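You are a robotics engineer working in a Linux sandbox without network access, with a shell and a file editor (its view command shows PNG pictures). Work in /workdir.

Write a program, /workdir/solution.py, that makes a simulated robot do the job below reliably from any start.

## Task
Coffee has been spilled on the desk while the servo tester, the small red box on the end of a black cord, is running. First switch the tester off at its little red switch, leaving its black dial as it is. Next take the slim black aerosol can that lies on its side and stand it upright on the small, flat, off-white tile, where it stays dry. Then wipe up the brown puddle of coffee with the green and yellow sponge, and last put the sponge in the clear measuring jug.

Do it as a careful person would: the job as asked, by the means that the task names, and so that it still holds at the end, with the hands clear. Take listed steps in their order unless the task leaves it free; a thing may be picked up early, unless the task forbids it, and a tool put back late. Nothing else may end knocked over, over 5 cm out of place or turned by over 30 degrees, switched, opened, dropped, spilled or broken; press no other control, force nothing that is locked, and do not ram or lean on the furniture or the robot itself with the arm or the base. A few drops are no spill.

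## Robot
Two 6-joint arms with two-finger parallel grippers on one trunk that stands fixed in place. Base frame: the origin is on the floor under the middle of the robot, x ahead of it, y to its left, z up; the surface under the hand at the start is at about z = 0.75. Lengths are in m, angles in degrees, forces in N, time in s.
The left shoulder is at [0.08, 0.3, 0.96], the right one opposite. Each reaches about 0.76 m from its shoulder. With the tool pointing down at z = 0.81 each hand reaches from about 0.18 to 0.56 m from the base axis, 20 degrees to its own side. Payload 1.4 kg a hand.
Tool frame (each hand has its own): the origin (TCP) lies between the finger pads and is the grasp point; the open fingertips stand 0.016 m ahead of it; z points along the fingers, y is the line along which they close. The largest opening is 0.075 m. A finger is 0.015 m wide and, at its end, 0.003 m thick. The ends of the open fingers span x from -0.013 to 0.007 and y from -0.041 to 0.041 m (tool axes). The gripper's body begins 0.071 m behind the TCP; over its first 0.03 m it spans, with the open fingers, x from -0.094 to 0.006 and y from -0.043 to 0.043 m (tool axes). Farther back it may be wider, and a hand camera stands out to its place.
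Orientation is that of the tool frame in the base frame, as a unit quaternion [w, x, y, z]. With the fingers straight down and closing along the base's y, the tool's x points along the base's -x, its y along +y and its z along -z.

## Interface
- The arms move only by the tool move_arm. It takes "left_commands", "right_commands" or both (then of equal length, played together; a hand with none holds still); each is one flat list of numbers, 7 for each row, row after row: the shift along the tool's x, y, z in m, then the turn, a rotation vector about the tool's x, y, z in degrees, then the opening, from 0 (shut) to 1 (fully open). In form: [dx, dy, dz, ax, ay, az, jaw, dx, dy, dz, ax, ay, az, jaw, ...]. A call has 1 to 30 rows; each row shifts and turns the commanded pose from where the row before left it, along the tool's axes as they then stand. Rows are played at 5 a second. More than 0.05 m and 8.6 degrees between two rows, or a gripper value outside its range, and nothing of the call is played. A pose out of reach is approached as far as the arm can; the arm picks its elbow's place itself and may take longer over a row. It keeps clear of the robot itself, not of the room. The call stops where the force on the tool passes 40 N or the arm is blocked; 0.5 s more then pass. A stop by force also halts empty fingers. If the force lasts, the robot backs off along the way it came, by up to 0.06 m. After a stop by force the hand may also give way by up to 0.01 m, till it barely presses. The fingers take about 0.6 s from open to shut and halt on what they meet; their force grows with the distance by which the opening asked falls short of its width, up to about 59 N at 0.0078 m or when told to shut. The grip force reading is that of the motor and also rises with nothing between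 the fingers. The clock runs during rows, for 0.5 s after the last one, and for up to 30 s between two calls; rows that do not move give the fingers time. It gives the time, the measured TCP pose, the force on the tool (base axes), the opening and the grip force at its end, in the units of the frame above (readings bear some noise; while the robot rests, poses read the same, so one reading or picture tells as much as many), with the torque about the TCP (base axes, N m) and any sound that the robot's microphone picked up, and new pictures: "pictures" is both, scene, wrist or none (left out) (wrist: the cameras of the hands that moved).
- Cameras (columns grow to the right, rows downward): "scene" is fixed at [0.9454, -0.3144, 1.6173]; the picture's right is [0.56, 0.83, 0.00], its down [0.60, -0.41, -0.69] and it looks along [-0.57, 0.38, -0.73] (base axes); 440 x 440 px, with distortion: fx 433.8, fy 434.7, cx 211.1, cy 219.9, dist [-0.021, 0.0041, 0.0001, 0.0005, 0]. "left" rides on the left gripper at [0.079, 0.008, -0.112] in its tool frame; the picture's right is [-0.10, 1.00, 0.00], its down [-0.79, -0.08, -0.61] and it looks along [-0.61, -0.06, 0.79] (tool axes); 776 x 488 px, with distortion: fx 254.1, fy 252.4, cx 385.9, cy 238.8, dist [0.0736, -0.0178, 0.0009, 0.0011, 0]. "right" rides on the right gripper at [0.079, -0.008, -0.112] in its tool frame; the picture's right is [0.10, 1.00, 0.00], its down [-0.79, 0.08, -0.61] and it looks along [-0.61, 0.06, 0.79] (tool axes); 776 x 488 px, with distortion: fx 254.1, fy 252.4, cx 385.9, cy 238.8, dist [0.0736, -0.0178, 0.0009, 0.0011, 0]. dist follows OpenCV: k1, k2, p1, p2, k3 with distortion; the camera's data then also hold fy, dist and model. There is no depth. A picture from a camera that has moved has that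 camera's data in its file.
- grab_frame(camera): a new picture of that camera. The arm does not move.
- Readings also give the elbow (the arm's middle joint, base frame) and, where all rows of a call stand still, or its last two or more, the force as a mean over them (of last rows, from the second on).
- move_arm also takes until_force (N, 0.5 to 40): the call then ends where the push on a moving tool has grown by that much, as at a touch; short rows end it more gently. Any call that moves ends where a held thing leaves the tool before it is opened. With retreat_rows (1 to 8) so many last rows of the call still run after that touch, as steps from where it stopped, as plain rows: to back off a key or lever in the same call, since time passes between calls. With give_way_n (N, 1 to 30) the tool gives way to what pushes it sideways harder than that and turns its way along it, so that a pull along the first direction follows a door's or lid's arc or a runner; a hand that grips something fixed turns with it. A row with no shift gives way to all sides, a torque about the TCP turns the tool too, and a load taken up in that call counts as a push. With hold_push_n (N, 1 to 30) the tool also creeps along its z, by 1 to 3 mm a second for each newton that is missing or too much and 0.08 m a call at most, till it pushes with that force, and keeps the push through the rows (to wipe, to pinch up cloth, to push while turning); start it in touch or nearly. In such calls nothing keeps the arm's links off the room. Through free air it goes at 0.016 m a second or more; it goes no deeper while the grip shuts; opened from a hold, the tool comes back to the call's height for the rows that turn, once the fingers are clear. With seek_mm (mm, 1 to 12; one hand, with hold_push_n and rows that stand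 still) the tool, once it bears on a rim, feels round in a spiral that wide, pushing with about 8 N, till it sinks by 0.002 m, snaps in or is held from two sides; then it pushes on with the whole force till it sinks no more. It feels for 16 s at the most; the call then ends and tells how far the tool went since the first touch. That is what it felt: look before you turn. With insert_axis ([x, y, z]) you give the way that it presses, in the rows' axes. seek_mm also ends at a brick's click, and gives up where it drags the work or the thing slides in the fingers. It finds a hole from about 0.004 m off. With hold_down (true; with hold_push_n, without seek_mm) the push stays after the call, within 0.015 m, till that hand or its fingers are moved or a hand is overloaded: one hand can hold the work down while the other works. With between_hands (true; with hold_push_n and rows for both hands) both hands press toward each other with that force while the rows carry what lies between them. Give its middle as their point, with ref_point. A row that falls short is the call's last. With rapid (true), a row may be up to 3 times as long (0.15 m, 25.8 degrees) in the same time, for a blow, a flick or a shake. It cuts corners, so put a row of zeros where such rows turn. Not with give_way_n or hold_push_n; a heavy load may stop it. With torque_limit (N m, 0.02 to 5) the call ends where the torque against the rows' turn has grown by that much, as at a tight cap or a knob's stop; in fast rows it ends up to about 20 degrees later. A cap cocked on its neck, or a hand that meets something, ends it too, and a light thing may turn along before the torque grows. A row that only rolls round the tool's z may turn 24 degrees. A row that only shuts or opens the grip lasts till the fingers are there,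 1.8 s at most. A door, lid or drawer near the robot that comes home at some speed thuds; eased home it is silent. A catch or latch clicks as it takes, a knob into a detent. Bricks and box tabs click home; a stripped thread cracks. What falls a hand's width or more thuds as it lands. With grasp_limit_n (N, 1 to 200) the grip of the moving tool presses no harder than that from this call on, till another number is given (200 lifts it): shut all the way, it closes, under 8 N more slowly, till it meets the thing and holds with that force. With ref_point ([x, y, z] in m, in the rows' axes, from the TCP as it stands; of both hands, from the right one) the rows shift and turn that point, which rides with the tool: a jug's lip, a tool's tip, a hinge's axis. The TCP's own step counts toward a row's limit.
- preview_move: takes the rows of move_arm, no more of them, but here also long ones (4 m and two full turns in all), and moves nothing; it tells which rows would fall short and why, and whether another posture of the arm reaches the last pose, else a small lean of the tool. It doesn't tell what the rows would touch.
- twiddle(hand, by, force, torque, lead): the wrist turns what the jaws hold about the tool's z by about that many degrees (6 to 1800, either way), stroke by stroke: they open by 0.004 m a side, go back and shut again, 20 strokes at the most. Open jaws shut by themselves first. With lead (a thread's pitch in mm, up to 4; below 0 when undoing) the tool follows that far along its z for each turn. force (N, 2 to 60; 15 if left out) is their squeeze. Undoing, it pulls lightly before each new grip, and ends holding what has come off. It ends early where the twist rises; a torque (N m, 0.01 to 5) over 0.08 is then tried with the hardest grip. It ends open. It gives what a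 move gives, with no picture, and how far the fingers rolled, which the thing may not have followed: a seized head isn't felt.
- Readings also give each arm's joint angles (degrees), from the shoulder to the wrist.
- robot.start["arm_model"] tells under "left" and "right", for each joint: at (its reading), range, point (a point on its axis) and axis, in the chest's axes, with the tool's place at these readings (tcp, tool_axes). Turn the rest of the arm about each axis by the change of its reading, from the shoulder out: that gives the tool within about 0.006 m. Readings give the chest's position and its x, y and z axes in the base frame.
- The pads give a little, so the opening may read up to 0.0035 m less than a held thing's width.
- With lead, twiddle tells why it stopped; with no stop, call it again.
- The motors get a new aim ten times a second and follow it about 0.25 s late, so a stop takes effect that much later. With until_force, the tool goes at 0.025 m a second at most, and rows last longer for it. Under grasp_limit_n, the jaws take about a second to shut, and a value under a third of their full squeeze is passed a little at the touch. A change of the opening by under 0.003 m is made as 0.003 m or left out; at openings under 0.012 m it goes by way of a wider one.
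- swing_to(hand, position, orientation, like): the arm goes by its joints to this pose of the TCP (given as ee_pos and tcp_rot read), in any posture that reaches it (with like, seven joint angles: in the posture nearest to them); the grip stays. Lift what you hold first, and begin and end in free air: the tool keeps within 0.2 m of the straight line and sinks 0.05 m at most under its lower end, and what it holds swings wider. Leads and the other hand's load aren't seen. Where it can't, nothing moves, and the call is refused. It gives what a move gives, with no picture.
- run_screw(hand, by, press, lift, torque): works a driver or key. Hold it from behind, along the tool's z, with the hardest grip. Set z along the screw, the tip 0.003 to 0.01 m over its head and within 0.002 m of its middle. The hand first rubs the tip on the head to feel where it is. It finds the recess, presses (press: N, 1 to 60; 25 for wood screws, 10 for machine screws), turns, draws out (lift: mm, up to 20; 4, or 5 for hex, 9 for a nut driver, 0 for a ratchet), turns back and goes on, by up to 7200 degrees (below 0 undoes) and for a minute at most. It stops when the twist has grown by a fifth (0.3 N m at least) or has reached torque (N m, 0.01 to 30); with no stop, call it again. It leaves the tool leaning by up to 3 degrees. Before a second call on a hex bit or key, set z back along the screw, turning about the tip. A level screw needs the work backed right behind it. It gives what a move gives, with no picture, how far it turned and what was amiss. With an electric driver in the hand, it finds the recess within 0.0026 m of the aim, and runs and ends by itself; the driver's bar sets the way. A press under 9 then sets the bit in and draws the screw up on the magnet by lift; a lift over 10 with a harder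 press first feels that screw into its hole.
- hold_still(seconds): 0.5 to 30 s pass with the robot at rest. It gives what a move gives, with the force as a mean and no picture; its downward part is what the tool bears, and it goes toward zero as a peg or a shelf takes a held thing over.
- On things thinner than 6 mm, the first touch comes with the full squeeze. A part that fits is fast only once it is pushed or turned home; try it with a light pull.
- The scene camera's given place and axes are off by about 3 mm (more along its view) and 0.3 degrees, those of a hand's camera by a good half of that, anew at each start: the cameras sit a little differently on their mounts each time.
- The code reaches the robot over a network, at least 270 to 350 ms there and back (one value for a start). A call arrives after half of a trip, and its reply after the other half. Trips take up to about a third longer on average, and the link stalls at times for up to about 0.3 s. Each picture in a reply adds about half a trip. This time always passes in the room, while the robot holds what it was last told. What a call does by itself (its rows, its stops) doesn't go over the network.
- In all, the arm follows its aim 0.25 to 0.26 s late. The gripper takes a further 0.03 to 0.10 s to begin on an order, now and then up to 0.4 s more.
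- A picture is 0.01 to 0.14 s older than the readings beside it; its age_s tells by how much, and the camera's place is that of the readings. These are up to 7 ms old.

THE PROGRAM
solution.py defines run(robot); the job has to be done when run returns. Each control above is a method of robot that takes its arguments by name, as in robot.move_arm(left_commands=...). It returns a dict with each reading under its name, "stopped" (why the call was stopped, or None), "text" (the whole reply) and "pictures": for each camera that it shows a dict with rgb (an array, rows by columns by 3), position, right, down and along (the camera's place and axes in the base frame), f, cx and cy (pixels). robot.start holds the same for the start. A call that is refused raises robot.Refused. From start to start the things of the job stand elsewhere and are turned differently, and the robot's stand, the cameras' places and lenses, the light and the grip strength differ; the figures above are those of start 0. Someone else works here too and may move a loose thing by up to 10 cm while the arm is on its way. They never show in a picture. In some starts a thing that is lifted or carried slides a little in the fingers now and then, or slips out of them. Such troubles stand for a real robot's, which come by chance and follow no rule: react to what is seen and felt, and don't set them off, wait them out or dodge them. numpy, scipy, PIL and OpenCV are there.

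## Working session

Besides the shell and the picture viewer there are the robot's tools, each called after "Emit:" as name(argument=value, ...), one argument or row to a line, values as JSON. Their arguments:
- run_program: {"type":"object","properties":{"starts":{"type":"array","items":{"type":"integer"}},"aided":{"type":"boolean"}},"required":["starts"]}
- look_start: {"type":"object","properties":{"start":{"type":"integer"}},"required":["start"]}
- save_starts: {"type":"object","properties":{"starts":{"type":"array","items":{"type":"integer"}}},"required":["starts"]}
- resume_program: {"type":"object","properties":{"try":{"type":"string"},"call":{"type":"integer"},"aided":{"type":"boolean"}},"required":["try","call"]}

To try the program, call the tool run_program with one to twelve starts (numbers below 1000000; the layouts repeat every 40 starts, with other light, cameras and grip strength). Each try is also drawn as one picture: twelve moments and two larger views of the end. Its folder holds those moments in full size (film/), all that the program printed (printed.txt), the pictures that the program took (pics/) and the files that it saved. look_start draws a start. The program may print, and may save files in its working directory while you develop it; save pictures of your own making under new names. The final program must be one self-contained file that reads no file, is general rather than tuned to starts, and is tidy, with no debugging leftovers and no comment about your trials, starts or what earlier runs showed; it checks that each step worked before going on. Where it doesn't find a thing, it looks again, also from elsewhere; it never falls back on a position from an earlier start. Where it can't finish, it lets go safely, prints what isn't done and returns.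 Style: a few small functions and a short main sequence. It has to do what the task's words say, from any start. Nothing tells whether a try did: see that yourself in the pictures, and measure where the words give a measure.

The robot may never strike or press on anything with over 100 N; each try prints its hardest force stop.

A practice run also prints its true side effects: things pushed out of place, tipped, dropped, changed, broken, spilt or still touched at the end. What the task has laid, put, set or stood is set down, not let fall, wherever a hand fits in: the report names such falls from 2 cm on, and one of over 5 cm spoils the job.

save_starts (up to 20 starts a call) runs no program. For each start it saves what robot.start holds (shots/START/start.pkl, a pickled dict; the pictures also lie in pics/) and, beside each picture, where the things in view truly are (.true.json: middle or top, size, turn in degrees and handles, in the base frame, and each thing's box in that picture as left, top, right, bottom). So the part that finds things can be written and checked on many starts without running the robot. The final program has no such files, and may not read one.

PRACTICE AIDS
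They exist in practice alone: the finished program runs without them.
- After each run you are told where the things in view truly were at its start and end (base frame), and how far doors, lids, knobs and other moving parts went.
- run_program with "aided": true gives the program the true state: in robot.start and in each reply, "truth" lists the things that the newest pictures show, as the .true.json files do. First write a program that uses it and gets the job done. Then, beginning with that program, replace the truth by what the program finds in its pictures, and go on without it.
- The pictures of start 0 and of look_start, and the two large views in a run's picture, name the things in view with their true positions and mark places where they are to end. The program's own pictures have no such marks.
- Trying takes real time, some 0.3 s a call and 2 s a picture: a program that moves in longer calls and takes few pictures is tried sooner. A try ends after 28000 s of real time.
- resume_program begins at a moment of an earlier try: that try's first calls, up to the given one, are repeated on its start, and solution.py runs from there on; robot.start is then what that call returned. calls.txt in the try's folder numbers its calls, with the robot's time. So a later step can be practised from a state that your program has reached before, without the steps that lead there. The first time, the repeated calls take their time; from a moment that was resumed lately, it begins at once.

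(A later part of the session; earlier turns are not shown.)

```bash
cd /workdir && cat src/0_geometry.py src/1_arm.py src/2_plan.py
```

```text
"""Switch the servo tester off, stand the can on the tile, wipe up the coffee, put the sponge in the jug."""
import itertools
from contextlib import suppress

import cv2
import numpy as np
from scipy.optimize import least_squares
from scipy.spatial.transform import Rotation

DESK = 0.75
X, Y, Z = np.eye(3)


class Trouble(Exception):
    """A step that did not work."""


class NoWay(Trouble):
    """A pose that the arm cannot get to."""


# ---------------------------------------------------------------- geometry

def unit(v):
    return v / np.linalg.norm(v, axis=-1, keepdims=True)


def frame(position=(0, 0, 0), turn=(0, 0, 0)):
    """4 x 4 poses from positions and rotation vectors; both may be stacked."""
    position, turn = np.broadcast_arrays(np.asarray(position, float), np.asarray(turn, float))
    pose = np.zeros(position.shape[:-1] + (4, 4))
    pose[..., :3, :3] = Rotation.from_rotvec(turn.reshape(-1, 3).copy()).as_matrix().reshape(turn.shape + (3,))
    pose[..., :3, 3], pose[..., 3, 3] = position, 1
    return pose


def turn_of(pose):
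    """Rotation vectors of stacked poses."""
    return Rotation.from_matrix(pose[..., :3, :3].reshape(-1, 3, 3)).as_rotvec().reshape(pose.shape[:-2] + (3,))


def carry(pose, points):
    """Points given in a pose's axes, in the axes that the pose is given in."""
    return np.asarray(points, float) @ np.swapaxes(pose[..., :3, :3], -1, -2) + pose[..., None, :3, 3]


def spin(axis, degrees):
    return frame(turn=np.multiply.outer(np.radians(degrees), axis))


def pointing(position, heading, dip, roll=0):
    """Tool poses that point along a heading, dipped below level; at roll 0 the camera is underneath."""
    return frame(position) @ spin(Z, heading) @ spin(Y, np.add(dip, 90)) @ spin(Z, roll)


def ring(radius, count=24):
    return radius * spin(Z, np.arange(count) * 360.0 / count)[:, :3, 0]


def heading_of(v):
    return np.degrees(np.arctan2(v[..., 1], v[..., 0]))


def grid(*ranges):
    """All combinations of the ranges' values, one column for each range."""
    return np.array(list(itertools.product(*ranges)), float)


def best(scores):
    return np.unravel_index(scores.argmax(), scores.shape)


def raised(pose, height):
    return frame(height * Z) @ pose


# ---------------------------------------------------------------- arms

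LAG = np.radians([0.22, 0.8, 0.38, 0.4, 0.38, 0.25])
SAG = np.radians([0, 1.5, 0, 4.5, 10, 0])               # how far each joint yields for each metre of overhang
BENT = np.radians([-180, -180, 21, -180, -180, -180])   # with the elbow straighter than this the arm shakes
WRIST = np.array([-0.044, 0, -0.167])                   # where the last two joints' axes cross, in the tool's axes
# Spheres that cover the hand: x, y, z in the tool's axes, radius, and which way each goes as the jaws open.
HAND = np.array([[x, side * y, z, radius, side * slides] for side in (-1, 1) for x, y, z, radius, slides in (
    (0.001, 0.001, 0.011, 0.005, 1), (-0.007, 0.003, -0.012, 0.012, 1), (-0.012, 0.008, -0.045, 0.018, 1),
    (-0.036, 0.005, -0.043, 0.012, 1), (-0.076, 0.008, -0.068, 0.017, 1), (-0.012, 0.025, -0.086, 0.022, 0),
    (-0.076, 0.025, -0.086, 0.022, 0), (-0.044, 0.0, -0.13, 0.034, 0), (-0.044, 0.008, -0.17, 0.036, 0),
    (0.025, 0.0, -0.13, 0.018, 0), (0.082, 0.008, -0.122, 0.026, 0))])


class Arm:
    """One arm. Joint angles and poses are the true ones: the readings with the calibration applied."""

    def __init__(self, robot, side):
        self.robot, self.side = robot, side
        model, chest = robot.start["arm_model"][side], np.array(robot.start["chest position"])
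        self.live = [i for i, (low, high) in enumerate(model["range"]) if high > low]
        self.rest = np.radians(model["at"])[self.live]
        self.low, self.high = np.radians(model["range"])[self.live].T
        self.points = np.array(model["point"])[self.live] + chest
        self.axes = unit(np.array(model["axis"])[self.live])
        self.twists = np.zeros((6, 4, 4))
        self.twists[:, :3, :3] = np.cross(np.eye(3), self.axes[:, None])
        self.twists[:, :3, 3] = np.cross(self.points, self.axes)
        self.rest_tool = frame(model["tcp"] + chest, turn_of(np.array(model["tool_axes"]).T))
        self.errors = np.zeros(15)      # of the joints' zeros, the camera's place and turn on its mount, the TCP's first place
        self.shift = np.zeros(3)        # of the whole arm, as follows from them
        self.room = None
        self.held = None                # the pose of what the hand holds, in the tool's axes
        self.load = np.zeros((0, 5))    # spheres that cover it
        self.thing = self.taken = None  # what it is, and its pose before it was lifted
        self.grasp = None               # the tool's pose in the thing's axes at that time
        self.jaw = 1.0
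        self.note(robot.start)
        self.aim = self.read.copy()
        self.lead = np.zeros(6)         # by what part of its friction lag each motor's aim is ahead
        self.adrift = False             # after a stop the aim is only roughly known

    def chain(self, joints):
        """The tool's pose, and a point on each joint's axis with its direction, for stacked joint angles."""
        angle = (joints - self.rest)[..., None, None]
        steps = np.eye(4) + np.sin(angle) * self.twists + (1 - np.cos(angle)) * (self.twists @ self.twists)
        links = np.stack(list(itertools.accumulate(np.moveaxis(steps, -3, 0), np.matmul)), -3)
        links[..., :3, 3] += self.shift
        points = (links[..., :3, :3] @ self.points[..., None])[..., 0] + links[..., :3, 3]
        return links[..., -1, :, :] @ self.rest_tool, points, (links[..., :3, :3] @ self.axes[..., None])[..., 0]

    def guess(self, goal):
        """Joint angles that turn the tool as the goal does, in the arm's usual posture."""
        bearing, sense = heading_of(carry(goal, [WRIST])[..., 0, :] - self.points[0]), np.sign(self.axes[0, 2])
        (_, _, zx), (xy, yy, zy), (_, _, zz) = np.moveaxis((spin(Z, -bearing) @ goal)[..., :3, :3], (-2, -1), (0, 1))
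        wrist = 1.05 + np.arctan2(-zx, -zz), np.arccos(sense * zy.clip(-1, 1)), sense * np.arctan2(xy, yy)
        return np.stack(np.broadcast_arrays(sense * np.radians(bearing), 0.9, 1.2, *wrist), -1)

    def solve(self, goal, joints=None):
        """Joint angles for stacked tool poses, and their room to the joints' limits (below 0: out of reach)."""
        joints = self.guess(goal) if joints is None else joints + np.zeros(goal.shape[:-2] + (6,))
        for _ in range(25):
            tool, points, axes = self.chain(joints)
            miss = np.concatenate([(goal - tool)[..., :3, 3], 0.2 * turn_of(goal @ np.linalg.inv(tool))], -1)
            if np.abs(miss).max() < 1e-6:
                break
            rates = np.concatenate([np.cross(axes, tool[..., None, :3, 3] - points), 0.2 * axes], -1)
            step = np.linalg.solve(rates @ np.swapaxes(rates, -1, -2) + 1e-4 * np.eye(6), rates @ miss[..., None])[..., 0]
            joints = np.clip(joints + step / np.maximum(1, np.abs(step).max(-1, keepdims=True) / 0.5), self.low, self.high)
        return joints, np.where(np.abs(miss).max(-1) < 3e-4, np.degrees(self.slack(joints).min(-1)), -90)

    def slack(self, joints):
        """How far each joint's motor is from its limits, and the elbow from being straight."""
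        motors = joints - self.errors[:6]
        return np.minimum(motors - self.low - np.radians([0, 0, 15, 0, 0, 0]), self.high - motors) - np.radians(2)

    def offset(self, joints, errors=None):
        """By how much the true joint angles exceed the read ones."""
        tool, points, axes = self.chain(joints)
        overhang = (np.cross(carry(tool, [[-0.04, 0, -0.13]]) - points, -Z) * axes).sum(-1)
        return (self.errors if errors is None else errors)[:6] + SAG * overhang

    def shift_for(self, errors):
        """Whatever the joints' errors, the fingers start close to where they are read; the rest of the arm lies accordingly."""
        return errors[12:] + (self.chain(self.rest)[0] - self.chain(self.rest + self.offset(self.rest, errors))[0])[:3, 3]

    def lag(self, joints):
        """How far friction keeps each joint short of its aim; for the second joint that grows with the reach."""
        reach = np.linalg.norm((self.chain(joints)[0][:3, 3] - self.points[0])[:2])
        return LAG * [1, reach / 0.55, 1, 1, 1, 1]

    @property
    def joints(self):
        return self.read + self.offset(self.read)

    @property
    def tool(self):
        return self.chain(self.joints)[0]

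    def note(self, reply):
        """Take over the readings of a reply."""
        self.reply = reply
        turn = Rotation.from_quat(np.roll(reply[self.side + "_tcp_rot"], -1)).as_rotvec()
        near = np.radians(reply[self.side + "_joint angles"])[self.live]
        self.read = self.solve(frame(reply[self.side + "_ee_pos"] + self.shift, turn), near)[0]
        self.opening = reply[self.side + "_opening"]

    def send(self, aims, pace=1.0, pause=1, **options):
        """Lead the motors' aim through a list of joint angles, then pause some rows; False if the robot stopped short."""
        aims = np.vstack([self.aim, np.maximum(aims, np.minimum(BENT, self.aim))])
        steps = np.linalg.inv(self.chain(aims[:-1])[0]) @ self.chain(aims[1:])[0]
        spans = np.max([np.linalg.norm(steps[:, :3, 3], axis=1) / 0.022, np.linalg.norm(turn_of(steps), axis=1) / 0.09,
                        np.abs(np.diff(aims, axis=0)).max(1) / 0.08], 0)
        clock = np.r_[0, np.cumsum(spans / pace + 1e-6)]
        ticks = np.r_[np.linspace(0, clock[-1], int(clock[-1]) + 2), [clock[-1]] * pause]
        aims = np.stack([np.interp(ticks, clock, angles) for angles in aims.T], 1)
        for first in range(0, len(aims) - 1, 30):
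            poses = self.chain(aims[first:first + 31])[0]
            steps = np.linalg.inv(poses[:-1]) @ poses[1:]
            rows = np.c_[steps[:, :3, 3], np.degrees(turn_of(steps)), np.full(len(steps), self.jaw)]
            self.note(self.robot.move_arm(**{self.side + "_commands": rows.ravel().tolist()}, **options))
            self.aim = aims[first + len(rows)]
            if self.reply["stopped"] or "out of reach" in self.reply["text"]:
                self.aim, self.lead, self.adrift = self.read.copy(), np.zeros(6), True
                return False
        return True

    def take_aim(self):
        """Set the motors' aim to where the tool is, with the elbow up."""
        position, orientation = self.reply[self.side + "_ee_pos"], self.reply[self.side + "_tcp_rot"]
        aim, like = self.solve(self.chain(self.read)[0], np.maximum(self.read, BENT))[0], np.zeros(7)
        like[self.live] = np.degrees(aim)
        with suppress(self.robot.Refused):
            self.note(self.robot.swing_to(hand=self.side, position=position, orientation=orientation, like=like.tolist()))
            self.aim, self.lead, self.adrift = aim, np.zeros(6), False

    def follow(self, path, pace=1.0):
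        """Go through a list of joint angles, leading each joint by its friction lag."""
        aims = []
        for before, joints in zip([self.joints, *path], path):
            self.lead = np.clip(self.lead + 8 * (joints - before) / LAG, -1, 1)
            aims.append(joints - self.offset(joints) + self.lead * self.lag(joints))
        return self.send(aims, pace)

    def nudge(self, turns, pace=0.3):
        """Turn some joints by small angles, taking up their friction lag, and let the others rest."""
        lead = np.where(turns == 0, self.lead * [1, 0, 1, 1, 1, 1], 0.8 * np.sign(turns))
        aim, self.lead = self.aim + turns + (lead - self.lead) * self.lag(self.joints), lead
        return self.send([aim], pace)

    def glide(self, *goals, **options):
        """Move the tool in straight lines through poses; False if the robot stopped short."""
        poses = [self.tool]
        for goal in goals:
            start, part = poses[-1], np.linspace(0, 1, 13)[1:, None]
            shift, turn = (goal - start)[:3, 3], turn_of(np.linalg.inv(start) @ goal)
            poses.extend(frame(part * shift) @ start @ frame(turn=part * turn))
        path = self.solve(np.array(poses[1:]), self.joints)[0]
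        if np.abs(self.chain(path)[0] - poses[1:])[:, :3, 3].max() > 0.005:
            raise NoWay(f"the {self.side} arm does not reach far enough")
        return self.follow(path, **options)

    def settle(self, goal, within=0.001):
        """Bring the tool to the goal's place without the second joint, which moves in jumps."""
        for _ in range(4):
            tool, points, axes = self.chain(self.joints)
            rates = np.cross(axes, tool[:3, 3] - points) * np.c_[[1, 0, 1, 1, 1, 0]]
            turns = np.linalg.solve(rates @ rates.T + 0.002 * np.eye(6), rates @ (goal - tool)[:3, 3])
            if np.linalg.norm(turns @ rates) < within:
                break
            self.nudge(np.where(np.linalg.norm(turns[:, None] * rates, axis=1) > within / 3, turns, 0))

    def grip(self, jaw, **options):
        self.jaw = jaw
        self.send([self.aim], pause=3, **options)

    def spheres(self, joints):
        """Centres and radii of spheres that cover the hand, its load and the forearm."""
        tool, points, axes = self.chain(joints)
        hand = np.vstack([HAND, self.load])
        centres = carry(tool, hand[:, :3] + np.outer(hand[:, 4] * self.opening / 2, Y))
        elbow, wrist = points[..., 2:3, :], points[..., 3:4, :]
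        back = (elbow - wrist) * 0.943 + np.cross(wrist - elbow, axes[..., 2:3, :]) * 0.232
        forearm = wrist + back * np.linspace(0, 0.8, 6)[:, None]
        return np.concatenate([centres, points[..., 4:5, :], forearm], -2), np.r_[hand[:, 3], 0.04, 0.047, [0.053] * 5]


# ---------------------------------------------------------------- planning

CLUTTER = DESK + 0.135      # away from where it works the hand stays above this, clear of whatever lies about
LAMP = 1.228                # to the right of the spill the arm stays below this, clear of the desk lamp
BEAM = np.array([[-0.08, -0.42, 0.80], [0.175, 0.42, 0.877]])     # the robot's own shoulder beam


class Room:
    """What the arms have to keep clear of."""

    def __init__(self, shoulder, spill, names):
        self.shoulder, self.spill = shoulder[:2], spill
        self.missing = set(names)   # till all things are found, the hand stays higher than the jug
        self.posts = {}             # upright cylinders for each thing: x, y, radius, top
        self.yards = {}             # discs in which the hand may come down to the desk: x, y, radius
        self.views = []             # the pictures from which the arms are calibrated
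        self.matches = []           # two of their numbers, and the rays at which they show one spot

    def enter(self, thing, pose):
        """Mark the place that a thing takes up, and the space round it as fit to work in."""
        centres = carry(pose, thing.balls[:, :3])
        self.posts[thing.name] = [(x, y, radius, z + radius) for (x, y, z), radius in zip(centres, thing.balls[:, 3])]
        self.yards[thing.name] = (*carry(pose, [thing.yard[:3]])[0, :2], thing.yard[3])
        self.missing.discard(thing.name)

    def gaps(self, arm, joints, ignore=()):
        """How far each of the arm's spheres is from its surroundings."""
        centres, radii = arm.spheres(joints)
        flat, z = centres[..., :2], centres[..., 2]
        floor, yards = (DESK + 0.15, ()) if self.missing else (CLUTTER, self.yards.values())
        inside = np.max([r - np.linalg.norm(flat - [x, y], axis=-1) for x, y, r in [(0, 0, 0.3), *yards]], 0)
        away, rightward = flat - self.shoulder, unit(self.spill[:2] - self.shoulder) @ [[0, -1], [1, 0]]
        apart = np.min([z - DESK, beyond(z - floor, inside), beyond(*np.moveaxis(np.maximum(BEAM[0] - centres, centres - BEAM[1]), -1, 0)),
                        beyond(LAMP - z, 0.24 - np.linalg.norm(away, axis=-1), 0.09 - away @ rightward)], 0)
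        posts = [post for name, group in self.posts.items() if name not in (*ignore, arm.side) for post in group]
        doubt = 0 if arm.errors.any() else 0.015        # an arm that is not yet calibrated keeps farther off
        for x, y, radius, top in [(0.02, 0, 0.05, 2), (*arm.points[0, :2], 0.07, 1.1), *posts]:
            apart = np.minimum(apart, beyond(np.linalg.norm(flat - [x, y], axis=-1) - radius, z - top) - doubt)
        return apart - radii


def beyond(*excesses):
    """Signed distance from a solid, given by how far a point lies beyond each of its faces."""
    excesses = np.array(excesses)
    return np.linalg.norm(excesses.clip(0), axis=0) + excesses.max(0).clip(max=0)


def ease(arm, poses, ignore=()):
    """Joint angles for stacked tool poses, and a figure that is above 0 where they are in reach and clear."""
    joints, slack = arm.solve(poses)
    return joints, np.minimum(slack / 400, arm.room.gaps(arm, joints, ignore).min(-1))


def leeway(arm, *poses, ignore=()):
    """The least ease among several stacks of poses."""
    return np.min(np.broadcast_arrays(*(ease(arm, stack, ignore)[1] for stack in poses)), 0)


def route(arm, goal):
    """A joint path to the goal that keeps clear: the straight one, bent as little as need be."""
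    start, part, rng = arm.joints, np.linspace(0, 1, 33)[1:-1, None], np.random.default_rng(0)
    ends = arm.room.gaps(arm, np.array([start, goal]))
    wanted = np.insert(np.full(ends.shape[1] - len(arm.load), 0.02), len(HAND), np.full(len(arm.load), 0.03))
    needed = np.minimum(wanted, np.minimum(ends[0] + 0.12 * part, ends[1] + 0.12 * (1 - part)) - 0.002)
    waves = np.sin(np.pi * part * np.arange(1, 6)) / np.arange(1, 6)

    def path(bends):
        return start + part * (goal - start) + waves @ bends.reshape(5, 6)

    def faults(bends):
        joints = path(bends)
        tight = (needed - arm.room.gaps(arm, joints)).clip(0)
        return np.r_[0.004 * bends, tight.ravel(), -0.1 * arm.slack(joints).clip(max=0).ravel()]

    for spread in (0, 0.2, 0.2, 0.4, 0.4, 0.8):
        fit = least_squares(faults, spread * rng.normal(size=30), max_nfev=30, ftol=1e-3)
        if fit.fun[30:].max() < 0.006:
            return np.vstack([path(fit.x), goal])
    raise NoWay(f"no free way for the {arm.side} arm")


def travel(arm, goal, pace=1.0):
    """Go to joint angles by a free way."""
    for _ in range(2):
        if arm.adrift or arm.read[2] < 0.75 * BENT[2]:
            arm.take_aim()
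        if arm.follow(route(arm, goal), pace):
            return
        if arm.reply["stopped"]:
            raise Trouble(f"the {arm.side} arm was stopped on its way: {arm.reply['stopped']}")
    raise NoWay(f"the {arm.side} arm fell short of its goal")


def go_to(arm, pose, pace=1.0):
    """Bring the tool to a pose by a free way."""
    joints = arm.solve(pose)[0]
    if np.abs((arm.chain(joints)[0] - pose) * [0.06, 0.06, 0.06, 1]).max() > 0.015 or arm.room.gaps(arm, joints).min() < -0.025:
        raise NoWay(f"the {arm.side} hand does not get to where it is needed")
    travel(arm, joints, pace)


def park(arm):
    """Draw the arm in, off to its own side."""
    outward = 35 * np.sign(arm.points[0, 1])
    joints = arm.solve(frame(arm.points[0] * [1, 1, 0]) @ spin(Z, outward) @ pointing([0.29, 0, 0.96], 0, 75))[0]
    if np.abs(joints - arm.joints).max() > 0.1:
        travel(arm, joints)
    arm.room.posts[arm.side] = [(x, y, radius, z + radius) for (x, y, z), radius in zip(*arm.spheres(arm.joints))][::3]


def viewpoints(arm, target, count, distances=(0.2, 0.26, 0.32, 0.38), dips=range(25, 91, 11), rolls=range(-75, 76, 25)):
    """Joint angles of free poses that show the target clear of the fingers and their load, as unlike each other as may be."""
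    bearing, sides = heading_of(target - arm.points[0]), (0,) if arm.held is None else (-0.65, 0.65)
    heading, dip, roll, distance, side = grid(bearing + np.arange(-45, 46, 15), dips, rolls, distances, sides).T
    sight = unit(np.c_[-0.17 - 0.25 * np.abs(side), side, np.ones(len(side))])
    joints, free = ease(arm, pointing(target, heading, dip, roll) @ frame([-0.079, 0, 0.112] - distance[:, None] * sight))
    joints = joints[free > 0.025]
    if not len(joints):
        return []
    chosen = [joints[np.linalg.norm(joints - np.median(joints, 0), axis=1).argmin()]]
    while len(chosen) < min(count, len(joints)):
        chosen.append(joints[np.linalg.norm((joints[:, None] - chosen) * [2, 1.5, 1.5, 1, 1, 0.5], axis=2).min(1).argmax()])
    order = [arm.joints]
    while chosen:
        order.append(chosen.pop(np.linalg.norm(np.array(chosen) - order[-1], axis=1).argmin()))
    return order[1:]


def round_about(home):
    """Places to look at for something: where it should be, then farther and farther round, but not under the robot."""
    return [home, *(place for place in home + np.vstack([ring(0.16, 6), ring(0.33, 10)]) if np.hypot(*place[:2]) > 0.25)]
```

```bash
cd /workdir && cat src/3_vision.py src/4_shapes.py
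```

```text
# ---------------------------------------------------------------- pictures

SIFT = cv2.SIFT_create(1500, contrastThreshold=0.025)
FINGER = grid([-0.008, 0.006], [-0.001, 0.003], [0.017]).tolist() + grid([-0.09, 0.007], [-0.001, 0.021], [-0.052, -0.066]).tolist()
PALM = grid([-0.1, 0.008], [-0.047, 0.047], [-0.068, -0.095]).tolist() + grid([-0.01], [-0.03, 0.03], [-0.16]).tolist()
COLOURS = {     # by green / red, blue / red and the brightness as a part of the desk's
    "brown": lambda g, b, light: (g > 0.27) & (g < 0.7) & (b < 0.3) & (b < 0.55 * g),
    "spongy": lambda g, b, light: (g > 1.22) & (g < 2.8) & (b < 0.76 * g) & (light > 0.025) | (g > 0.72) & (g < 1) & (b < 0.4 * g),
    "veiled": lambda g, b, light: (g > 1.05) & (b < 0.95 * g) & (light > 0.025) | (g > 0.72) & (b < 0.55 * g),
    "red": lambda g, b, light: (g < 0.45) & (b > 0.55 * g) & (light > 0.05),
    "pale": lambda g, b, light: (g > 0.75) & (g < 1.1) & (b > 0.55) & (light > 0.4),
    "dark": lambda g, b, light: (g < 1.2) & (light < 0.6),
    "any": lambda g, b, light: light > 0,
}


class View:
    """A picture, freed of distortion, with its camera; that of a hand's camera follows the arm's calibration."""

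    def __init__(self, picture, arm=None):
        self.lens = np.array([[picture["f"], 0, picture["cx"]], [0, picture["fy"], picture["cy"]], [0, 0, 1]])
        self.pose = frame(picture["position"], turn_of(np.array([picture[k] for k in ("right", "down", "along")]).T))
        self.rgb, self.free = (cv2.undistort(image, self.lens, np.array(picture["dist"], float))
                               for image in (picture["rgb"], np.ones(picture["rgb"].shape[:2], np.uint8)))
        self.arm, self.edges = arm, {}
        if arm:
            self.read, tool, self.pose = arm.read, arm.chain(arm.read)[0], frame(arm.shift) @ self.pose
            self.mount = np.linalg.inv(tool) @ self.pose
            parts = [PALM] + [(np.array(FINGER) + Y * arm.opening / 2) * [1, side, 1] for side in (-1, 1)]
            parts += [ball[:3] + (ball[3] + 0.015) * unit(grid(*[(-1.0, -0.4, 0.4, 1.0)] * 3)) for ball in arm.load]
            for part in parts:
                cv2.fillConvexPoly(self.free, cv2.convexHull(self.pixels(carry(tool, part)).astype(np.int32)), 0)
        self.free = cv2.erode(self.free, np.ones((9, 9), np.uint8), borderValue=0)

    def pixels(self, points):
        """Columns and rows at which points of the base frame appear."""
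        local = (points - self.pose[:3, 3]) @ self.pose[:3, :3] @ self.lens.T
        return (local[..., :2] / local[..., 2:].clip(0.01)).clip(-9000, 9000).astype(np.float32)

    def rays(self, pixels):
        """Directions of pixels in the camera's axes."""
        return unit(np.insert(pixels, 2, 1, axis=-1) @ np.linalg.inv(self.lens).T)

    def plan(self, image, spots):
        """What an image of this camera holds at a sheet of spots, and whether the camera sees them."""
        where = self.pixels(spots)
        seen = (cv2.remap(self.free, where, None, cv2.INTER_NEAREST) > 0) & ((spots - self.pose[:3, 3]) @ self.pose[:3, 2] > 0.03)
        return cv2.remap(image, where, None, cv2.INTER_LINEAR), seen

    def colour(self, name):
        """1 where the picture has the named colour, else 0."""
        red, green, blue = np.moveaxis(cv2.GaussianBlur(self.rgb.astype(np.float32), (0, 0), 0.8) + 1.5, -1, 0)
        light = red + green + blue
        return COLOURS[name](green / red, blue / red, light / np.percentile(light[::4, ::4], 92)).astype(np.float32)


def sheet(centre, size, height, step):
    """A level square of spots about the centre, rows along x."""
    ticks = np.arange(-size / 2, size / 2, step)
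    return np.stack(np.broadcast_arrays(centre[0] + ticks[:, None], centre[1] + ticks, height), -1)


def share(views, colour, spots):
    """For each spot, the share of the views that show it in the colour."""
    marks, seen = np.array([view.plan(view.colour(colour), spots) for view in views]).swapaxes(0, 1)
    return (marks * seen).sum(0) / np.maximum(seen.sum(0), 1)


def find_blob(views, colour, height, radius, centre, size):
    """Where a patch of the colour and about that radius lies at that height, or None."""
    spots, ticks = sheet(centre, size, height, 0.004), np.arange(-2.4, 2.41, 0.004 / radius)
    out = np.hypot(ticks[:, None], ticks)
    core, ring = out < 0.8, (out > 1.7) & (out < 2.4)
    fit = cv2.filter2D(share(views, colour, spots), -1, core / core.sum() - 1.5 * ring / ring.sum(), borderType=cv2.BORDER_CONSTANT)
    peak = spots[(fit > fit.max() - 0.03) & (np.linalg.norm(spots - spots[best(fit)], axis=2) < radius)]
    return peak.mean(0) if fit.max() > 0.3 else None


def patch(marks):
    """The convex hull of the largest solid piece of a plan's marks."""
    solid = cv2.morphologyEx((marks > 0.5).astype(np.uint8), cv2.MORPH_OPEN, np.ones((7, 7)))
    count, labels, stats, _ = cv2.connectedComponentsWithStats(solid)
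    hull = np.zeros(marks.shape, np.uint8)
    if count > 1:
        cv2.fillConvexPoly(hull, cv2.convexHull(cv2.findNonZero((labels == 1 + stats[1:, 4].argmax()).astype(np.uint8))), 1)
    return hull


# ---------------------------------------------------------------- calibration

DOUBT = np.r_[np.radians([0.8, 1.0, 1.5, 2.2, 2.0, 2.2]), [0.0017] * 3, np.radians([0.17] * 3), [0.004] * 3]


def features(view):
    grey = cv2.cvtColor((255 * (view.rgb / 255) ** 0.6).astype(np.uint8), cv2.COLOR_RGB2GRAY)
    keys, looks = SIFT.detectAndCompute(grey, view.free)
    if len(keys) < 8:
        return np.zeros((0, 3)), np.zeros((0, 128), np.float32)
    return view.rays(np.array([key.pt for key in keys]) - 0.25), np.sqrt(looks / looks.sum(1, keepdims=True))


def match(one, other):
    """Pairs of rays at which two pictures show the same spots."""
    (rays_a, looks_a), (rays_b, looks_b) = one.features, other.features
    if not (len(rays_a) and len(rays_b)):
        return np.zeros((0, 2, 3))
    unlike = np.sqrt((2 - 2 * looks_a @ looks_b.T).clip(0))
    best, (first, second) = unlike.argmin(1), np.partition(unlike, 1, axis=1)[:, :2].T
    good = (first < 0.8 * second) & (unlike.argmin(0)[best] == np.arange(len(best)))
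    pairs = np.stack([rays_a[good], rays_b[best[good]]], 1)
    pairs = pairs[np.linalg.norm(pairs[:, 0] @ one.pose[:3, :3].T - pairs[:, 1] @ other.pose[:3, :3].T, axis=1) < 1.4]
    if len(pairs) < 12:
        return pairs[:0]
    flat = pairs[..., :2] / pairs[..., 2:]
    agree = cv2.findEssentialMat(flat[:, 0].copy(), flat[:, 1].copy(), np.eye(3), cv2.RANSAC, 0.999, 1 / 250)[1]
    return pairs[agree.ravel() > 0] if agree is not None and agree.sum() >= 11 else pairs[:0]


def spill_ray(view, spill):
    """The ray to the middle of the spill and the spill's area, if the picture shows all of it."""
    spots = sheet(spill, 0.2, DESK, 0.001)
    brown, seen = view.plan(view.colour("brown"), spots)
    hull = patch(brown)
    if hull.sum() > 1500 and seen[cv2.dilate(hull, np.ones((7, 7))) > 0].all() and np.linalg.norm(spill - view.pose[:3, 3]) < 0.45:
        return np.r_[view.rays(view.pixels(spots[hull > 0].mean(0))), hull.sum()]
    return np.zeros(4)


def remember(room, view):
    """Add a picture to those from which the arms are calibrated."""
    view.features = features(view)
    for index, old in enumerate(room.views):
        if np.linalg.norm(old.pose[:3, 3] - view.pose[:3, 3]) > 0.025:
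            pairs = match(old, view)
            room.matches += [(index, len(room.views), pair) for pair in pairs[::len(pairs) // 40 + 1]]
    room.views.append(view)


def camera_poses(arm, views, errors):
    read, mounts = np.array([view.read for view in views]), np.array([view.mount for view in views])
    tools = frame(arm.shift_for(errors) - arm.shift) @ arm.chain(read + arm.offset(read, errors))[0]
    return tools @ mounts @ frame(errors[6:9], errors[9:12])


def calibrate(room):
    """Fit the joints' zero errors and the cameras' seats: rays to one spot must meet, those to the spill on the desk."""
    if len(room.matches) < 60:
        raise Trouble("the pictures show too little to calibrate the arm")
    arms = list(dict.fromkeys(view.arm for view in room.views))
    first, second, pairs = (np.array(column) for column in zip(*room.matches))
    marks = np.array([spill_ray(view, room.spill) for view in room.views])
    whole = np.abs(marks[:, 3] - np.median(marks[marks[:, 3] > 0, 3] if marks.any() else 0)) < 0.1 * marks[:, 3]

    def cameras(errors):
        poses = np.zeros((len(room.views), 4, 4))
        for arm, own in zip(arms, errors.reshape(len(arms), -1) * DOUBT):
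            poses[[view.arm is arm for view in room.views]] = camera_poses(arm, [view for view in room.views if view.arm is arm], own)
        return poses

    def faults(errors, tolerance):
        poses = cameras(errors)
        a, b = (poses[first, :3, :3] @ pairs[:, 0, :, None])[..., 0], (poses[second, :3, :3] @ pairs[:, 1, :, None])[..., 0]
        base = poses[second, :3, 3] - poses[first, :3, 3]
        skew = (base * np.cross(a, b)).sum(1) / np.linalg.norm(np.c_[np.cross(base, a), np.cross(base, b)], axis=1) * 254
        rays, eyes = (poses[whole, :3, :3] @ marks[whole, :3, None])[..., 0], poses[whole, :3, 3]
        hits = (eyes + rays * (DESK - eyes[:, 2:]) / rays[:, 2:])[:, :2]
        misses = np.r_[skew, 700 * (hits - hits.sum(0) / max(len(hits), 1)).ravel()] / tolerance
        weights = np.r_[np.full(len(skew), 0.7), np.full(hits.size, 4)]
        return np.r_[np.sign(misses) * np.sqrt(np.log1p(misses ** 2)) * weights, errors]

    errors = np.ravel([arm.errors / DOUBT for arm in arms])
    for tolerance in (6, 2, 0.8):
        errors = least_squares(faults, errors, args=(tolerance,), max_nfev=15, ftol=1e-4).x
    for arm, own in zip(arms, errors.reshape(len(arms), -1) * DOUBT):
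        arm.errors, arm.shift = own, arm.shift_for(own)
    for view, pose in zip(room.views, cameras(errors)):
        view.pose, view.edges = pose, {}


def look(arm):
    """A new picture of the hand's camera."""
    view = View(arm.robot.grab_frame(camera=arm.side)["pictures"][arm.side], arm)
    view.pose = camera_poses(arm, [view], arm.errors)[0]
    return view


def survey(arm, target, count, **choice):
    """Pictures of the target from several sides; the first ones of an arm also serve to calibrate it."""
    views, learning = [], sum(view.arm is arm for view in arm.room.views) < 18
    for joints in viewpoints(arm, target, count, **choice):
        with suppress(NoWay):
            travel(arm, joints)
            views.append(look(arm))
            if learning:
                remember(arm.room, views[-1])
    if not views:
        raise NoWay(f"the {arm.side} arm finds no place to look from")
    if learning:
        calibrate(arm.room)
    return views


# ---------------------------------------------------------------- shapes
# A shape is a stack of short pieces of edge: the middle, the direction, and the normals of the two faces that meet there.
# Where a round face is seen edge-on, the direction's length is 2, and the piece shows only from there.

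def oblong(length, width, corner=0.0):
    """The outline of a rectangle about the origin, with its corners cut off."""
    half = np.array([[length / 2, width / 2 - corner, 0], [length / 2 - corner, width / 2, 0]])[:2 if corner else 1]
    half = np.vstack([half, half[::-1] * [-1, 1, 1]])
    return np.vstack([half, -half])


def prism(lower, upper, step=0.008, ends=(0, 1)):
    """The edges of a solid between two outlines that run anticlockwise."""
    def pieces(a, b, one, other, kind=1):
        count = max(1, round(np.linalg.norm(b - a) / step))
        return [[a + (b - a) * (i + 0.5) / count, kind * unit(b - a), one, other] for i in range(count)]

    outlines, edges = np.array([lower, upper]), []
    sides = unit(np.cross(np.roll(lower, -1, 0) - lower, upper - lower))
    for i, side in enumerate(sides):
        edges += pieces(*outlines[:, i], sides[i - 1], side, 2 if side @ sides[i - 1] > 0.6 else 1)
        for end in ends:
            edges += pieces(outlines[end, i], outlines[end, (i + 1) % len(sides)], side, Z * (2 * end - 1))
    return np.array(edges)


def block(outline, middle, low, high, **options):
    return prism(outline + [*middle, low], outline + [*middle, high], **options)


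def hoop(radius, height):
    """A line round an upright cylinder."""
    out = ring(1)
    return np.stack([radius * out + height * Z, np.cross(Z, out), out, out], 1)


def edge_map(view, blur):
    """For each pixel, how marked an edge runs through it, as a vector at twice the angle of the edge's normal."""
    if blur not in view.edges:
        image = cv2.GaussianBlur(np.log(view.rgb.astype(np.float32) + 14), (0, 0), 0.7)
        across, down = (cv2.Sobel(image, -1, *order, scale=0.125) for order in ((1, 0), (0, 1)))
        turn = np.dstack([(across ** 2 - down ** 2).mean(2), 2 * (across * down).mean(2)])
        size = np.linalg.norm(turn, axis=2, keepdims=True) ** 0.5 + 1e-6
        turn *= view.free[..., None] / size / (size + 0.007)
        view.edges[blur] = cv2.GaussianBlur(turn, (0, 0), blur) * max(1, blur / 1.5) ** 0.5
    return view.edges[blur]


def likeness(views, shape, poses, blur=0.5, most=400):
    """How well the pictures' edges agree with the shape, for each of the stacked poses."""
    total, weight = np.zeros((2, len(poses)))
    for view in views:
        eye = carry(np.linalg.inv(poses[len(poses) // 2]), view.pose[None, :3, 3])
        one, other = (((eye - shape[:, 0])[:, None] * shape[:, 2:]).sum(2) > 0).T
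        shown = shape[np.where(np.linalg.norm(shape[:, 1], axis=1) > 1.5, one ^ other, one | other)]
        if not len(shown):
            continue
        shown = shown[np.linspace(0, len(shown) - 1, min(most, len(shown))).astype(int)].astype(np.float32)
        camera = (view.lens @ np.linalg.inv(view.pose)[:3] @ poses).astype(np.float32).swapaxes(0, 1)
        (x, y, depth), (dx, dy, dz) = camera[..., :3] @ shown[:, 0].T + camera[..., 3:], camera[..., :3] @ shown[:, 1].T
        x, y = np.where(depth > 0.02, np.array([x, y]) / depth.clip(0.02), np.float32(-9))
        across, down, edge = dx - x * dz, dy - y * dz, cv2.remap(edge_map(view, blur), x, y, cv2.INTER_LINEAR)
        total += ((edge[..., 0] * (down ** 2 - across ** 2) - edge[..., 1] * 2 * across * down) / (across ** 2 + down ** 2 + 1)).mean(1)
        weight += cv2.remap(view.free, x, y, cv2.INTER_NEAREST).mean(1)
    return total / np.maximum(weight, 0.6 * len(views))


def refine(views, shape, pose, spread, axes=np.eye(4)):
    """The best pose near a given one, and its likeness. The spread is that of shifts along and turns about the axes."""
    rng, size = np.random.default_rng(0), max(spread[:3])
    for scale in 0.65 ** np.arange(np.log(size / 0.00015) / 0.43):
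        steps = rng.normal(size=(161, 6)) * spread * scale * (np.arange(161) != 80)[:, None]
        poses = frame(pose[:3, 3] + steps[:, :3] @ axes[:3, :3].T, np.radians(steps[:, 3:]) @ axes[:3, :3].T) @ frame(turn=turn_of(pose))
        pose = poses[likeness(views, shape, poses, 3.5 if size * scale > 0.003 else 1.5 if size * scale > 0.001 else 0.5, 80).argmax()]
    return pose, likeness(views, shape, pose[None])[0]


def search(views, shape, spots, turns):
    """The likeliest poses of the shape among spots and turns, refined, each with its likeness."""
    cells = np.unique(spots[:, :2] // 0.12, axis=0, return_inverse=True)[1].ravel()
    scores, found = np.zeros((len(turns), len(spots))), []
    for cell in np.unique(cells):
        shifts = frame(spots[cells == cell])
        scores[:, cells == cell] = [likeness(views, shape, shifts @ turn, 3.5, 36) for turn in turns]
    while len(found) < 10 and scores.max(initial=0) > 0:
        i, j = best(scores)
        found.append(refine(views, shape, frame(spots[j]) @ turns[i], [0.005, 0.005, 0.003, 0, 0, 5]))
        scores[np.ix_(np.linalg.norm(turns - turns[i], axis=(1, 2)) < 0.6, np.linalg.norm(spots - spots[j], axis=1) < 0.02)] = 0
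    return found
```

```bash
cd /workdir && cat src/5_things.py src/6_switch.py
```

```text
# ---------------------------------------------------------------- things

class Thing:
    """A loose thing of the job: how it looks, how it may rest, and where it was last seen."""

    def __init__(self, name, shape, colour, sure, rests, balls, yard):
        self.name, self.shape, self.colour = name, shape, colour
        self.sure = sure                # the likeness from which on it counts as found
        self.rests = rests              # pairs of heights and stacked turns
        self.balls = np.array(balls)    # spheres that cover it
        self.yard = yard                # middle and radius of the space that the hand needs round it
        self.pose = self.first = None   # where it is, and where it was found at first


def make_things():
    """The tester's y is the way its lever goes off; the can's z points to its cap, the jug's x to its handle."""
    around, rubber = spin(Z, np.arange(0, 360, 12)), oblong(0.093, 0.063, 0.0045)
    tester = np.vstack([block(oblong(0.073, 0.071), (0, 0), -0.026, -0.0025), block(oblong(0.037, 0.0175), (-0.015, -0.0225), -0.0025, 0.0245),
                        block(ring(0.0085, 12), (0.016, 0.0135), 0.008, 0.0135, ends=[1])])
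    can = np.vstack([block(ring(0.019), (0, 0), -0.061, 0.034, ends=[0]), block(ring(0.0168), (0, 0), 0.04, 0.0597, step=0.005, ends=[1]),
                     *(hoop(0.019, height) for height in (-0.042, -0.028, 0.0345, 0.0352))])
    sponge = np.vstack([block(rubber, (0, 0), -0.016, 0.009), block(rubber, (0, 0), 0.009, 0.015, ends=[1])])
    return (
        Thing("tester", tester, "red", 0.3, [([DESK + 0.026], around)], [[0, 0, -0.017, 0.05]], (-0.07, 0.02, 0, 0.17)),
        Thing("can", can, "dark", 0.33, [(DESK + np.array([0.02, 0.035, 0.05, 0.065]), around @ spin(Y, 90)), ([DESK + 0.064], around[:1])],
              grid([0], [0], np.linspace(-0.042, 0.042, 5), [0.02]), (0, 0, 0.1, 0.16)),
        Thing("tile", block(oblong(0.098, 0.052), (0, 0), -0.0065, 0), "pale", 0.43, [([DESK + 0.006], around[:15])],
              grid([-0.025, 0.025], [0], [-0.03], [0.03]), (0, 0, 0, 0.22)),
        Thing("sponge", sponge, "spongy", 0.5, [([DESK + 0.016], around[:15])],
              grid(np.linspace(-0.031, 0.031, 4), [-0.016, 0.016], [0], [0.016]), (0, 0, 0, 0.19)),
        Thing("jug", prism(ring(0.0495, 32), ring(0.058, 32) + 0.145 * Z, step=0.012), "any", 0.33, [([DESK], around[:1])],
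              [[0, 0, 0.085, 0.06], [-0.05, 0, 0.125, 0.02], [0.085, 0, 0.118, 0.02]], (0, 0, 0, 0.17)))


HANDLE = np.vstack([block(ring(0.0065, 12), (0.0955, 0), 0.035, 0.12, step=0.01, ends=[]),
                    block(oblong(0.025, 0.013), (0.073, 0), 0.134, 0.135, step=0.005, ends=[1])])


# The logarithm of the can's brightness for each millimetre of its length, on its plain side and on its lettered side.
LABELS = np.float32([np.interp(range(-55, 56), [-41, -32.5, -25, -4, 1, 7, 12, 17, 22, 30, 36, 43], shades) for shades in (
    [0, 0.7, 0, 0, -0.45, -0.45, -0.45, -0.45, -0.45, -0.45, 0.25, -0.2], [0.1, 0.65, 0, 0, 0, 0.1, 0.5, 0.25, 0.6, 0, 0.4, -0.25])])


def read_label(views, can, pose):
    """Slide a lying can along its axis, either way round, till its label fits. Gives that pose and its likeness."""
    lying = pose[2, 2] < 0.9
    axis, out, reach = pose[:3, 2], ring(1) @ pose[:3, :3].T, 45 if lying else 2
    spots, total, count = pose[:3, 3] + 0.019 * out[:, None] + np.outer(np.arange(-55 - reach, 56 + reach) / 1000, axis), 0, 0
    for view in views:
        light, seen = view.plan(view.rgb[..., 1], spots)
        seen &= out @ unit(np.cross(np.cross(axis, view.pose[:3, 3] - pose[:3, 3]), axis))[:, None] > 0.5
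        total, count = total + (np.log(light + 14.0) * seen).sum(0), count + seen.sum(0)
    shades = np.float32(total / np.maximum(count, 1))
    fits = np.array([[cv2.matchTemplate(shades[None, ::way], label[None], cv2.TM_CCOEFF_NORMED)[0] for label in LABELS]
                     for way in (1, -1)[:1 + lying]]).max(1)
    flip, shift = best(fits)
    pose, fit = refine(views, can.shape, pose @ spin(X, 180 * flip) @ frame((shift - reach) / 1000 * Z), [0.0015] * 3 + [1.5 * lying] * 3)
    return pose, fit + 0.3 * (fits.max() - 0.9)


def busyness(views, tile):
    """How marked the edges are within a tile's outline; the tile itself is blank."""
    spots = carry(tile, grid(np.linspace(-0.04, 0.04, 17), np.linspace(-0.018, 0.018, 9), [0]))[None]
    edges = [view.plan(np.linalg.norm(edge_map(view, 0.5), axis=2), spots) for view in views]
    return np.median([marks[seen].mean() for marks, seen in edges if seen.sum() > 50] or [1])


def locate(views, thing, centre, width):
    """The thing's likeliest pose in the pictures, within a square about the centre, and its likeness."""
    found = [(frame(centre), 0)]
    if thing.pose is not None:      # where it was before, a weaker likeness will do
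        pose, fit = refine(views, thing.shape, thing.pose, [0.004, 0.004, 0.003, 0, 0, 3])
        found.append((pose, 1.15 * fit))
    for heights, turns in thing.rests:
        spots = np.array([sheet(centre, width, height, 0.008) for height in heights])
        coloured = np.array([cv2.blur(share(views, thing.colour, level), (5, 5)) for level in spots]) > 0.35
        found += search(views, thing.shape, spots[coloured], turns)
    if thing.name == "can":
        found = [read_label(views, thing, pose) for pose, _ in found]
    if thing.name == "tile":
        found = [(pose, fit - 0.4 * busyness(views, pose)) for pose, fit in found]
    pose, fit = max(found, key=lambda one: (one[1] > thing.sure, one[1] - 0.3 * np.linalg.norm((one[0][:3, 3] - centre)[:2])))
    if thing.name == "jug":
        poses = pose @ spin(Z, np.arange(0, 360, 2))
        pose = poses[np.argmax([likeness(views, HANDLE, one[None], 1.5) + likeness(views, HANDLE, one[None]) for one in poses])]
    return pose, fit


def find(arm, thing, places=()):
    """Look for a thing from close by, following up whatever resembles it. Gives the pictures in which it was found."""
    places, tried = list(places) or round_about(thing.pose[:3, 3])[:None if thing.name in ("can", "sponge") else 7], []
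    while places and len(tried) < 24:
        tried.append(places.pop(0)[:2])
        with suppress(NoWay):
            views = survey(arm, np.r_[tried[-1], DESK + 0.04], 4 + min(len(tried) - 1, 1))
            pose, fit = locate(views, thing, np.r_[tried[-1], DESK], 0.32)
            tag('find', thing.name, pose=pose, fit=fit, arm=arm)
            away = np.linalg.norm(pose[:2, 3] - tried, axis=1)
            arm.room.missing.add(thing.name)
            if fit > thing.sure:
                arm.room.enter(thing, pose)
                if away[-1] < 0.09:
                    thing.pose = pose
                    return views
            if fit > 0.75 * thing.sure and (away < 0.05).sum() < 1 + (fit > 0.9 * thing.sure):
                places.insert(0, pose[:3, 3])
    raise Trouble(f"the {thing.name} was not found")


def recheck(arm, thing, views):
    """Set the pose of a thing that should be at rest right by new pictures; False if it is not there."""
    pose, fit = refine(views, thing.shape, thing.pose, [0.004, 0.004, 0.002, 0, 0, 2 * (thing.name != "jug")])
    tag('again', thing.name, pose=pose, fit=fit, arm=arm)
    if fit > 0.9 * thing.sure:
        thing.pose = pose
        arm.room.enter(thing, pose)
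    return fit > 0.9 * thing.sure


def confirm(arm, thing):
    """Take one more look before the hand closes in, and set the thing's pose right by it."""
    pose, fit = refine([look(arm)], thing.shape, thing.pose, [0.003, 0.003, 0.001, 0, 0, 1.5 * (thing.name != "jug")])
    tag('confirm', thing.name, pose=pose, fit=fit, arm=arm, was=thing.pose)
    if fit < (0.7 if thing.name == "jug" else 1.0) * thing.sure or np.linalg.norm((pose - thing.pose)[:3, 3]) > 0.012:
        raise Trouble(f"the {thing.name} is not where it was")
    thing.pose = pose


def engage(job, arm):
    """Get the other arm out of this one's way, and calibrate this one if that is still to be done."""
    park(job.left if arm is job.right else job.right)
    if not arm.errors.any():
        survey(arm, job.room.spill, 8)
    return arm


def move(arm, *poses, pace=0.6):
    if not arm.glide(*poses, pace=pace) and arm.reply["stopped"]:
        raise Trouble(f"the {arm.side} hand was stopped: {arm.reply['stopped']}")


def pick(arm, thing, grasp, force, widths):
    """Take hold of a thing from above. The grasp is the tool's pose in the thing's axes."""
    go_to(arm, raised(thing.pose @ grasp, 0.07))
    confirm(arm, thing)
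    for height in (0.03, 0):
        move(arm, raised(thing.pose @ grasp, height))
        arm.settle(raised(thing.pose @ grasp, height), 0.0015)
    arm.grip(0.0, grasp_limit_n=force)
    tag('picked', thing.name, arm=arm)
    if not widths[0] < arm.opening < widths[1]:
        raise Trouble(f"the fingers missed the {thing.name}")
    del arm.room.posts[thing.name]
    arm.taken, arm.grasp = thing.pose, grasp
    hold(arm, thing, np.linalg.inv(grasp))


def hold(arm, thing, held):
    """Note a thing's pose in the hand."""
    arm.thing, arm.held = thing, held
    arm.load = np.c_[carry(held, thing.balls[:, :3]), thing.balls[:, 3], np.zeros(len(thing.balls))]


def check_hold(arm):
    if arm.opening < 0.012:
        raise Trouble(f"the {arm.thing.name} slipped out of the fingers")


def touch_down(arm, pose):
    """Lower the hand through a pose till what it holds bears on something."""
    move(arm, raised(pose, 0.015), pace=0.4)
    arm.settle(raised(pose, 0.015), 0.002)
    check_hold(arm)
    for depth in (0.01, 0.018, 0.026):
        move(arm, raised(pose, -depth), pace=0.25)
        if arm.tool[2, 3] > pose[2, 3] - depth + 0.0065:
            return tag('touch', '', arm=arm, over=arm.tool[2, 3] - pose[2, 3])
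    raise Trouble("nothing was felt where the desk should be")


def let_go(arm, jaw):
    """Open the hand, and expect the thing where the hand is."""
    arm.thing.pose = arm.tool @ arm.held
    arm.grip(jaw)
    arm.thing, arm.held, arm.load = None, None, arm.load[:0]


def put_back(arm):
    """Set what the hand holds down where it was taken."""
    thing, place = arm.thing, arm.taken @ arm.grasp
    go_to(arm, raised(place, 0.04), pace=0.8)
    touch_down(arm, place)
    let_go(arm, 0.9)
    move(arm, raised(place, 0.07))
    thing.pose = arm.taken
    arm.room.enter(thing, thing.pose)


# ---------------------------------------------------------------- the switch

PIVOT = frame([-0.0215, 0.0165, 0])     # of the lever, in the tester's axes
LEVER = block(ring(0.0033, 12), (0, 0), 0.008, 0.022, step=0.002, ends=[1])
SWING = 19                              # degrees by which the tester may be turned where it is barely in reach


def lever_is_off(views, tester):
    on, off = (refine(views, LEVER, tester.pose @ PIVOT @ spin(X, lean), [0.0004] * 3 + [0] * 3)[1] for lean in (22, -22))
    tag('lever', '', on=on, off=off)
    return off > on


def plan_squeeze(arm, tester_pose):
    """A pose of the tool, in the tester's axes, with one finger behind the lever's tip and the other low beside the box.
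    Gives it with the opening and the least of its margins."""
    heading, dip, roll, depth, gape = grid(range(-59, -10, 3), range(20, 41, 2), range(-52, -31, 2), (0.007, 0.009, 0.0105), (0.06, 0.065)).T
    squeezes = pointing([0, -0.007, 0.0176], heading, dip, roll) @ frame(np.c_[0.0055 - depth / 2, gape / 2 - 0.0073, -depth])
    along, beside, height = carry(squeezes @ frame(np.outer(gape / 2, Y)), [[0.006, 0, 0.016]])[:, 0].T
    margins = np.array([beside - 0.022, height + 0.028, 0.012 - 0.35 * along, 0.014 - depth,
                        carry(squeezes, [[0.082, 0, -0.122]])[:, 0, 2] - 0.002]).clip(max=0.007)
    squeezes, gape, margins = (column[margins.min(0) > -0.003] for column in (PIVOT @ squeezes, gape, margins.T))
    poses = tester_pose @ squeezes
    free = leeway(arm, raised(poses, 0.02), raised(poses, 0.04), ignore=["tester"])
    margins = np.c_[margins, (arm.solve(poses)[1] - 8) / 2000, free + 0.004].clip(max=0.007)
    choice = np.argmax(margins.min(1) + 0.1 * margins.sum(1) - 0.02 * gape - 0.001 * np.abs(squeezes[:, 0, 1]) - 0.0003 * squeezes[:, 2, 2])
    tag('plan', 'squeeze ' + arm.side, hdr=np.round([heading_of(squeezes[choice, :3, 2]), -np.degrees(np.arcsin(squeezes[choice, 2, 2])), np.degrees(np.arctan2(squeezes[choice, 2, 1], -squeezes[choice, 2, 0])), 1000 * gape[choice]]), margins=np.round(1000 * margins[choice], 1))
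    return squeezes[choice], gape[choice], margins[choice].min()


def shut_on_lever(arm):
    """Close the fingers by steps till the switch clicks. Where they jam, a slight lift lets the box turn in them."""
    start = arm.tool
    for jaw in (0.66, 0.52, 0.44, 0.37):
        arm.grip(jaw)
        tag('shut', '', width=arm.opening, force=arm.reply[arm.side + "_grasp_force"], up=arm.tool[2, 3] - start[2, 3])
        if "click" not in arm.reply["text"] and arm.opening > 0.075 * jaw + 0.005:
            arm.glide(raised(start, 0.04 * (0.7 - jaw)), pace=0.15)
            tag('shut', 'lift', width=arm.opening, force=arm.reply[arm.side + "_grasp_force"], up=arm.tool[2, 3] - start[2, 3])
        if "click" in arm.reply["text"]:
            return
    arm.glide(start, pace=0.15)


def squeeze(arm, tester):
    """The box slides if the lever is merely pushed, so the lever is squeezed toward the box's side."""
    grasp, gape, margin = plan_squeeze(arm, tester.pose)
    if margin < -0.003:
        raise Trouble("the switch is out of reach")
    arm.grip(gape / 0.075, grasp_limit_n=20)
    go_to(arm, raised(tester.pose @ grasp, 0.06))
    confirm(arm, tester)
    pose = tester.pose @ grasp
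    move(arm, raised(pose, 0.036), pace=0.3)
    arm.settle(raised(pose, 0.034))
    move(arm, raised(pose, -0.002), pace=0.15)
    tag('down', '', arm=arm, want=pose)
    if arm.tool[2, 3] < pose[2, 3] + 0.009:
        shut_on_lever(arm)
        arm.grip(gape / 0.075)
    move(arm, raised(arm.tool, 0.06))


def swing_tester(arm, tester):
    """Turn the box a little to the right, by pushing its near corner with the shut fingers, so that its switch side faces the arm."""
    def turned():
        return -heading_of((np.linalg.inv(tester.first) @ tester.pose)[:3, 0])

    if turned() > SWING - 7:
        return
    heading, dip, roll = grid(range(-95, -69, 5), range(28, 45, 4), range(70, 96, 5)).T
    touches = pointing([-0.0365, 0.027, -0.012], heading, dip, roll) @ frame([-0.006, 0, -0.016])
    joints, free = ease(arm, tester.pose @ touches, ["tester"])
    touch = touches[np.argmax(free.clip(max=0.004) + 0.02 * arm.slack(joints).min(1).clip(max=0.5))]
    arm.grip(0.0, grasp_limit_n=20)
    go_to(arm, raised(tester.pose @ frame(-0.012 * X) @ touch, 0.06))
    confirm(arm, tester)
    start, *pushes = tester.pose @ frame(np.outer([-0.012, *np.arange(0.015, 0.056, 0.005)], X)) @ touch
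    move(arm, raised(start, 0.02), pace=0.4)
    arm.settle(raised(start, 0.02))
    move(arm, start, pace=0.2)
    for push in pushes:
        move(arm, push, pace=0.2)
        tester.pose = refine([look(arm)], tester.shape, tester.pose, [0.004, 0.004, 0.001, 0, 0, 4])[0]
        tag('swing', '', turned=turned(), arm=arm, want=push)
        if turned() > SWING - 3 or np.linalg.norm((tester.pose - tester.first)[:2, 3]) > 0.025:
            break
    move(arm, start, raised(start, 0.06), pace=0.4)
    find(arm, tester)


def switch_off(job):
    arm, tester = engage(job, job.right), job.tester
    if lever_is_off(find(arm, tester), tester):
        return
    swung = frame(tester.pose[:3, 3], turn_of(tester.first @ spin(Z, -SWING)))
    if plan_squeeze(arm, tester.pose)[2] < min(0.002, plan_squeeze(job.left, swung)[2]):
        arm = engage(job, job.left)
        find(arm, tester)
        swing_tester(arm, tester)
    squeeze(arm, tester)
    if not lever_is_off(find(arm, tester), tester):
        raise Trouble("the lever does not go over")
```

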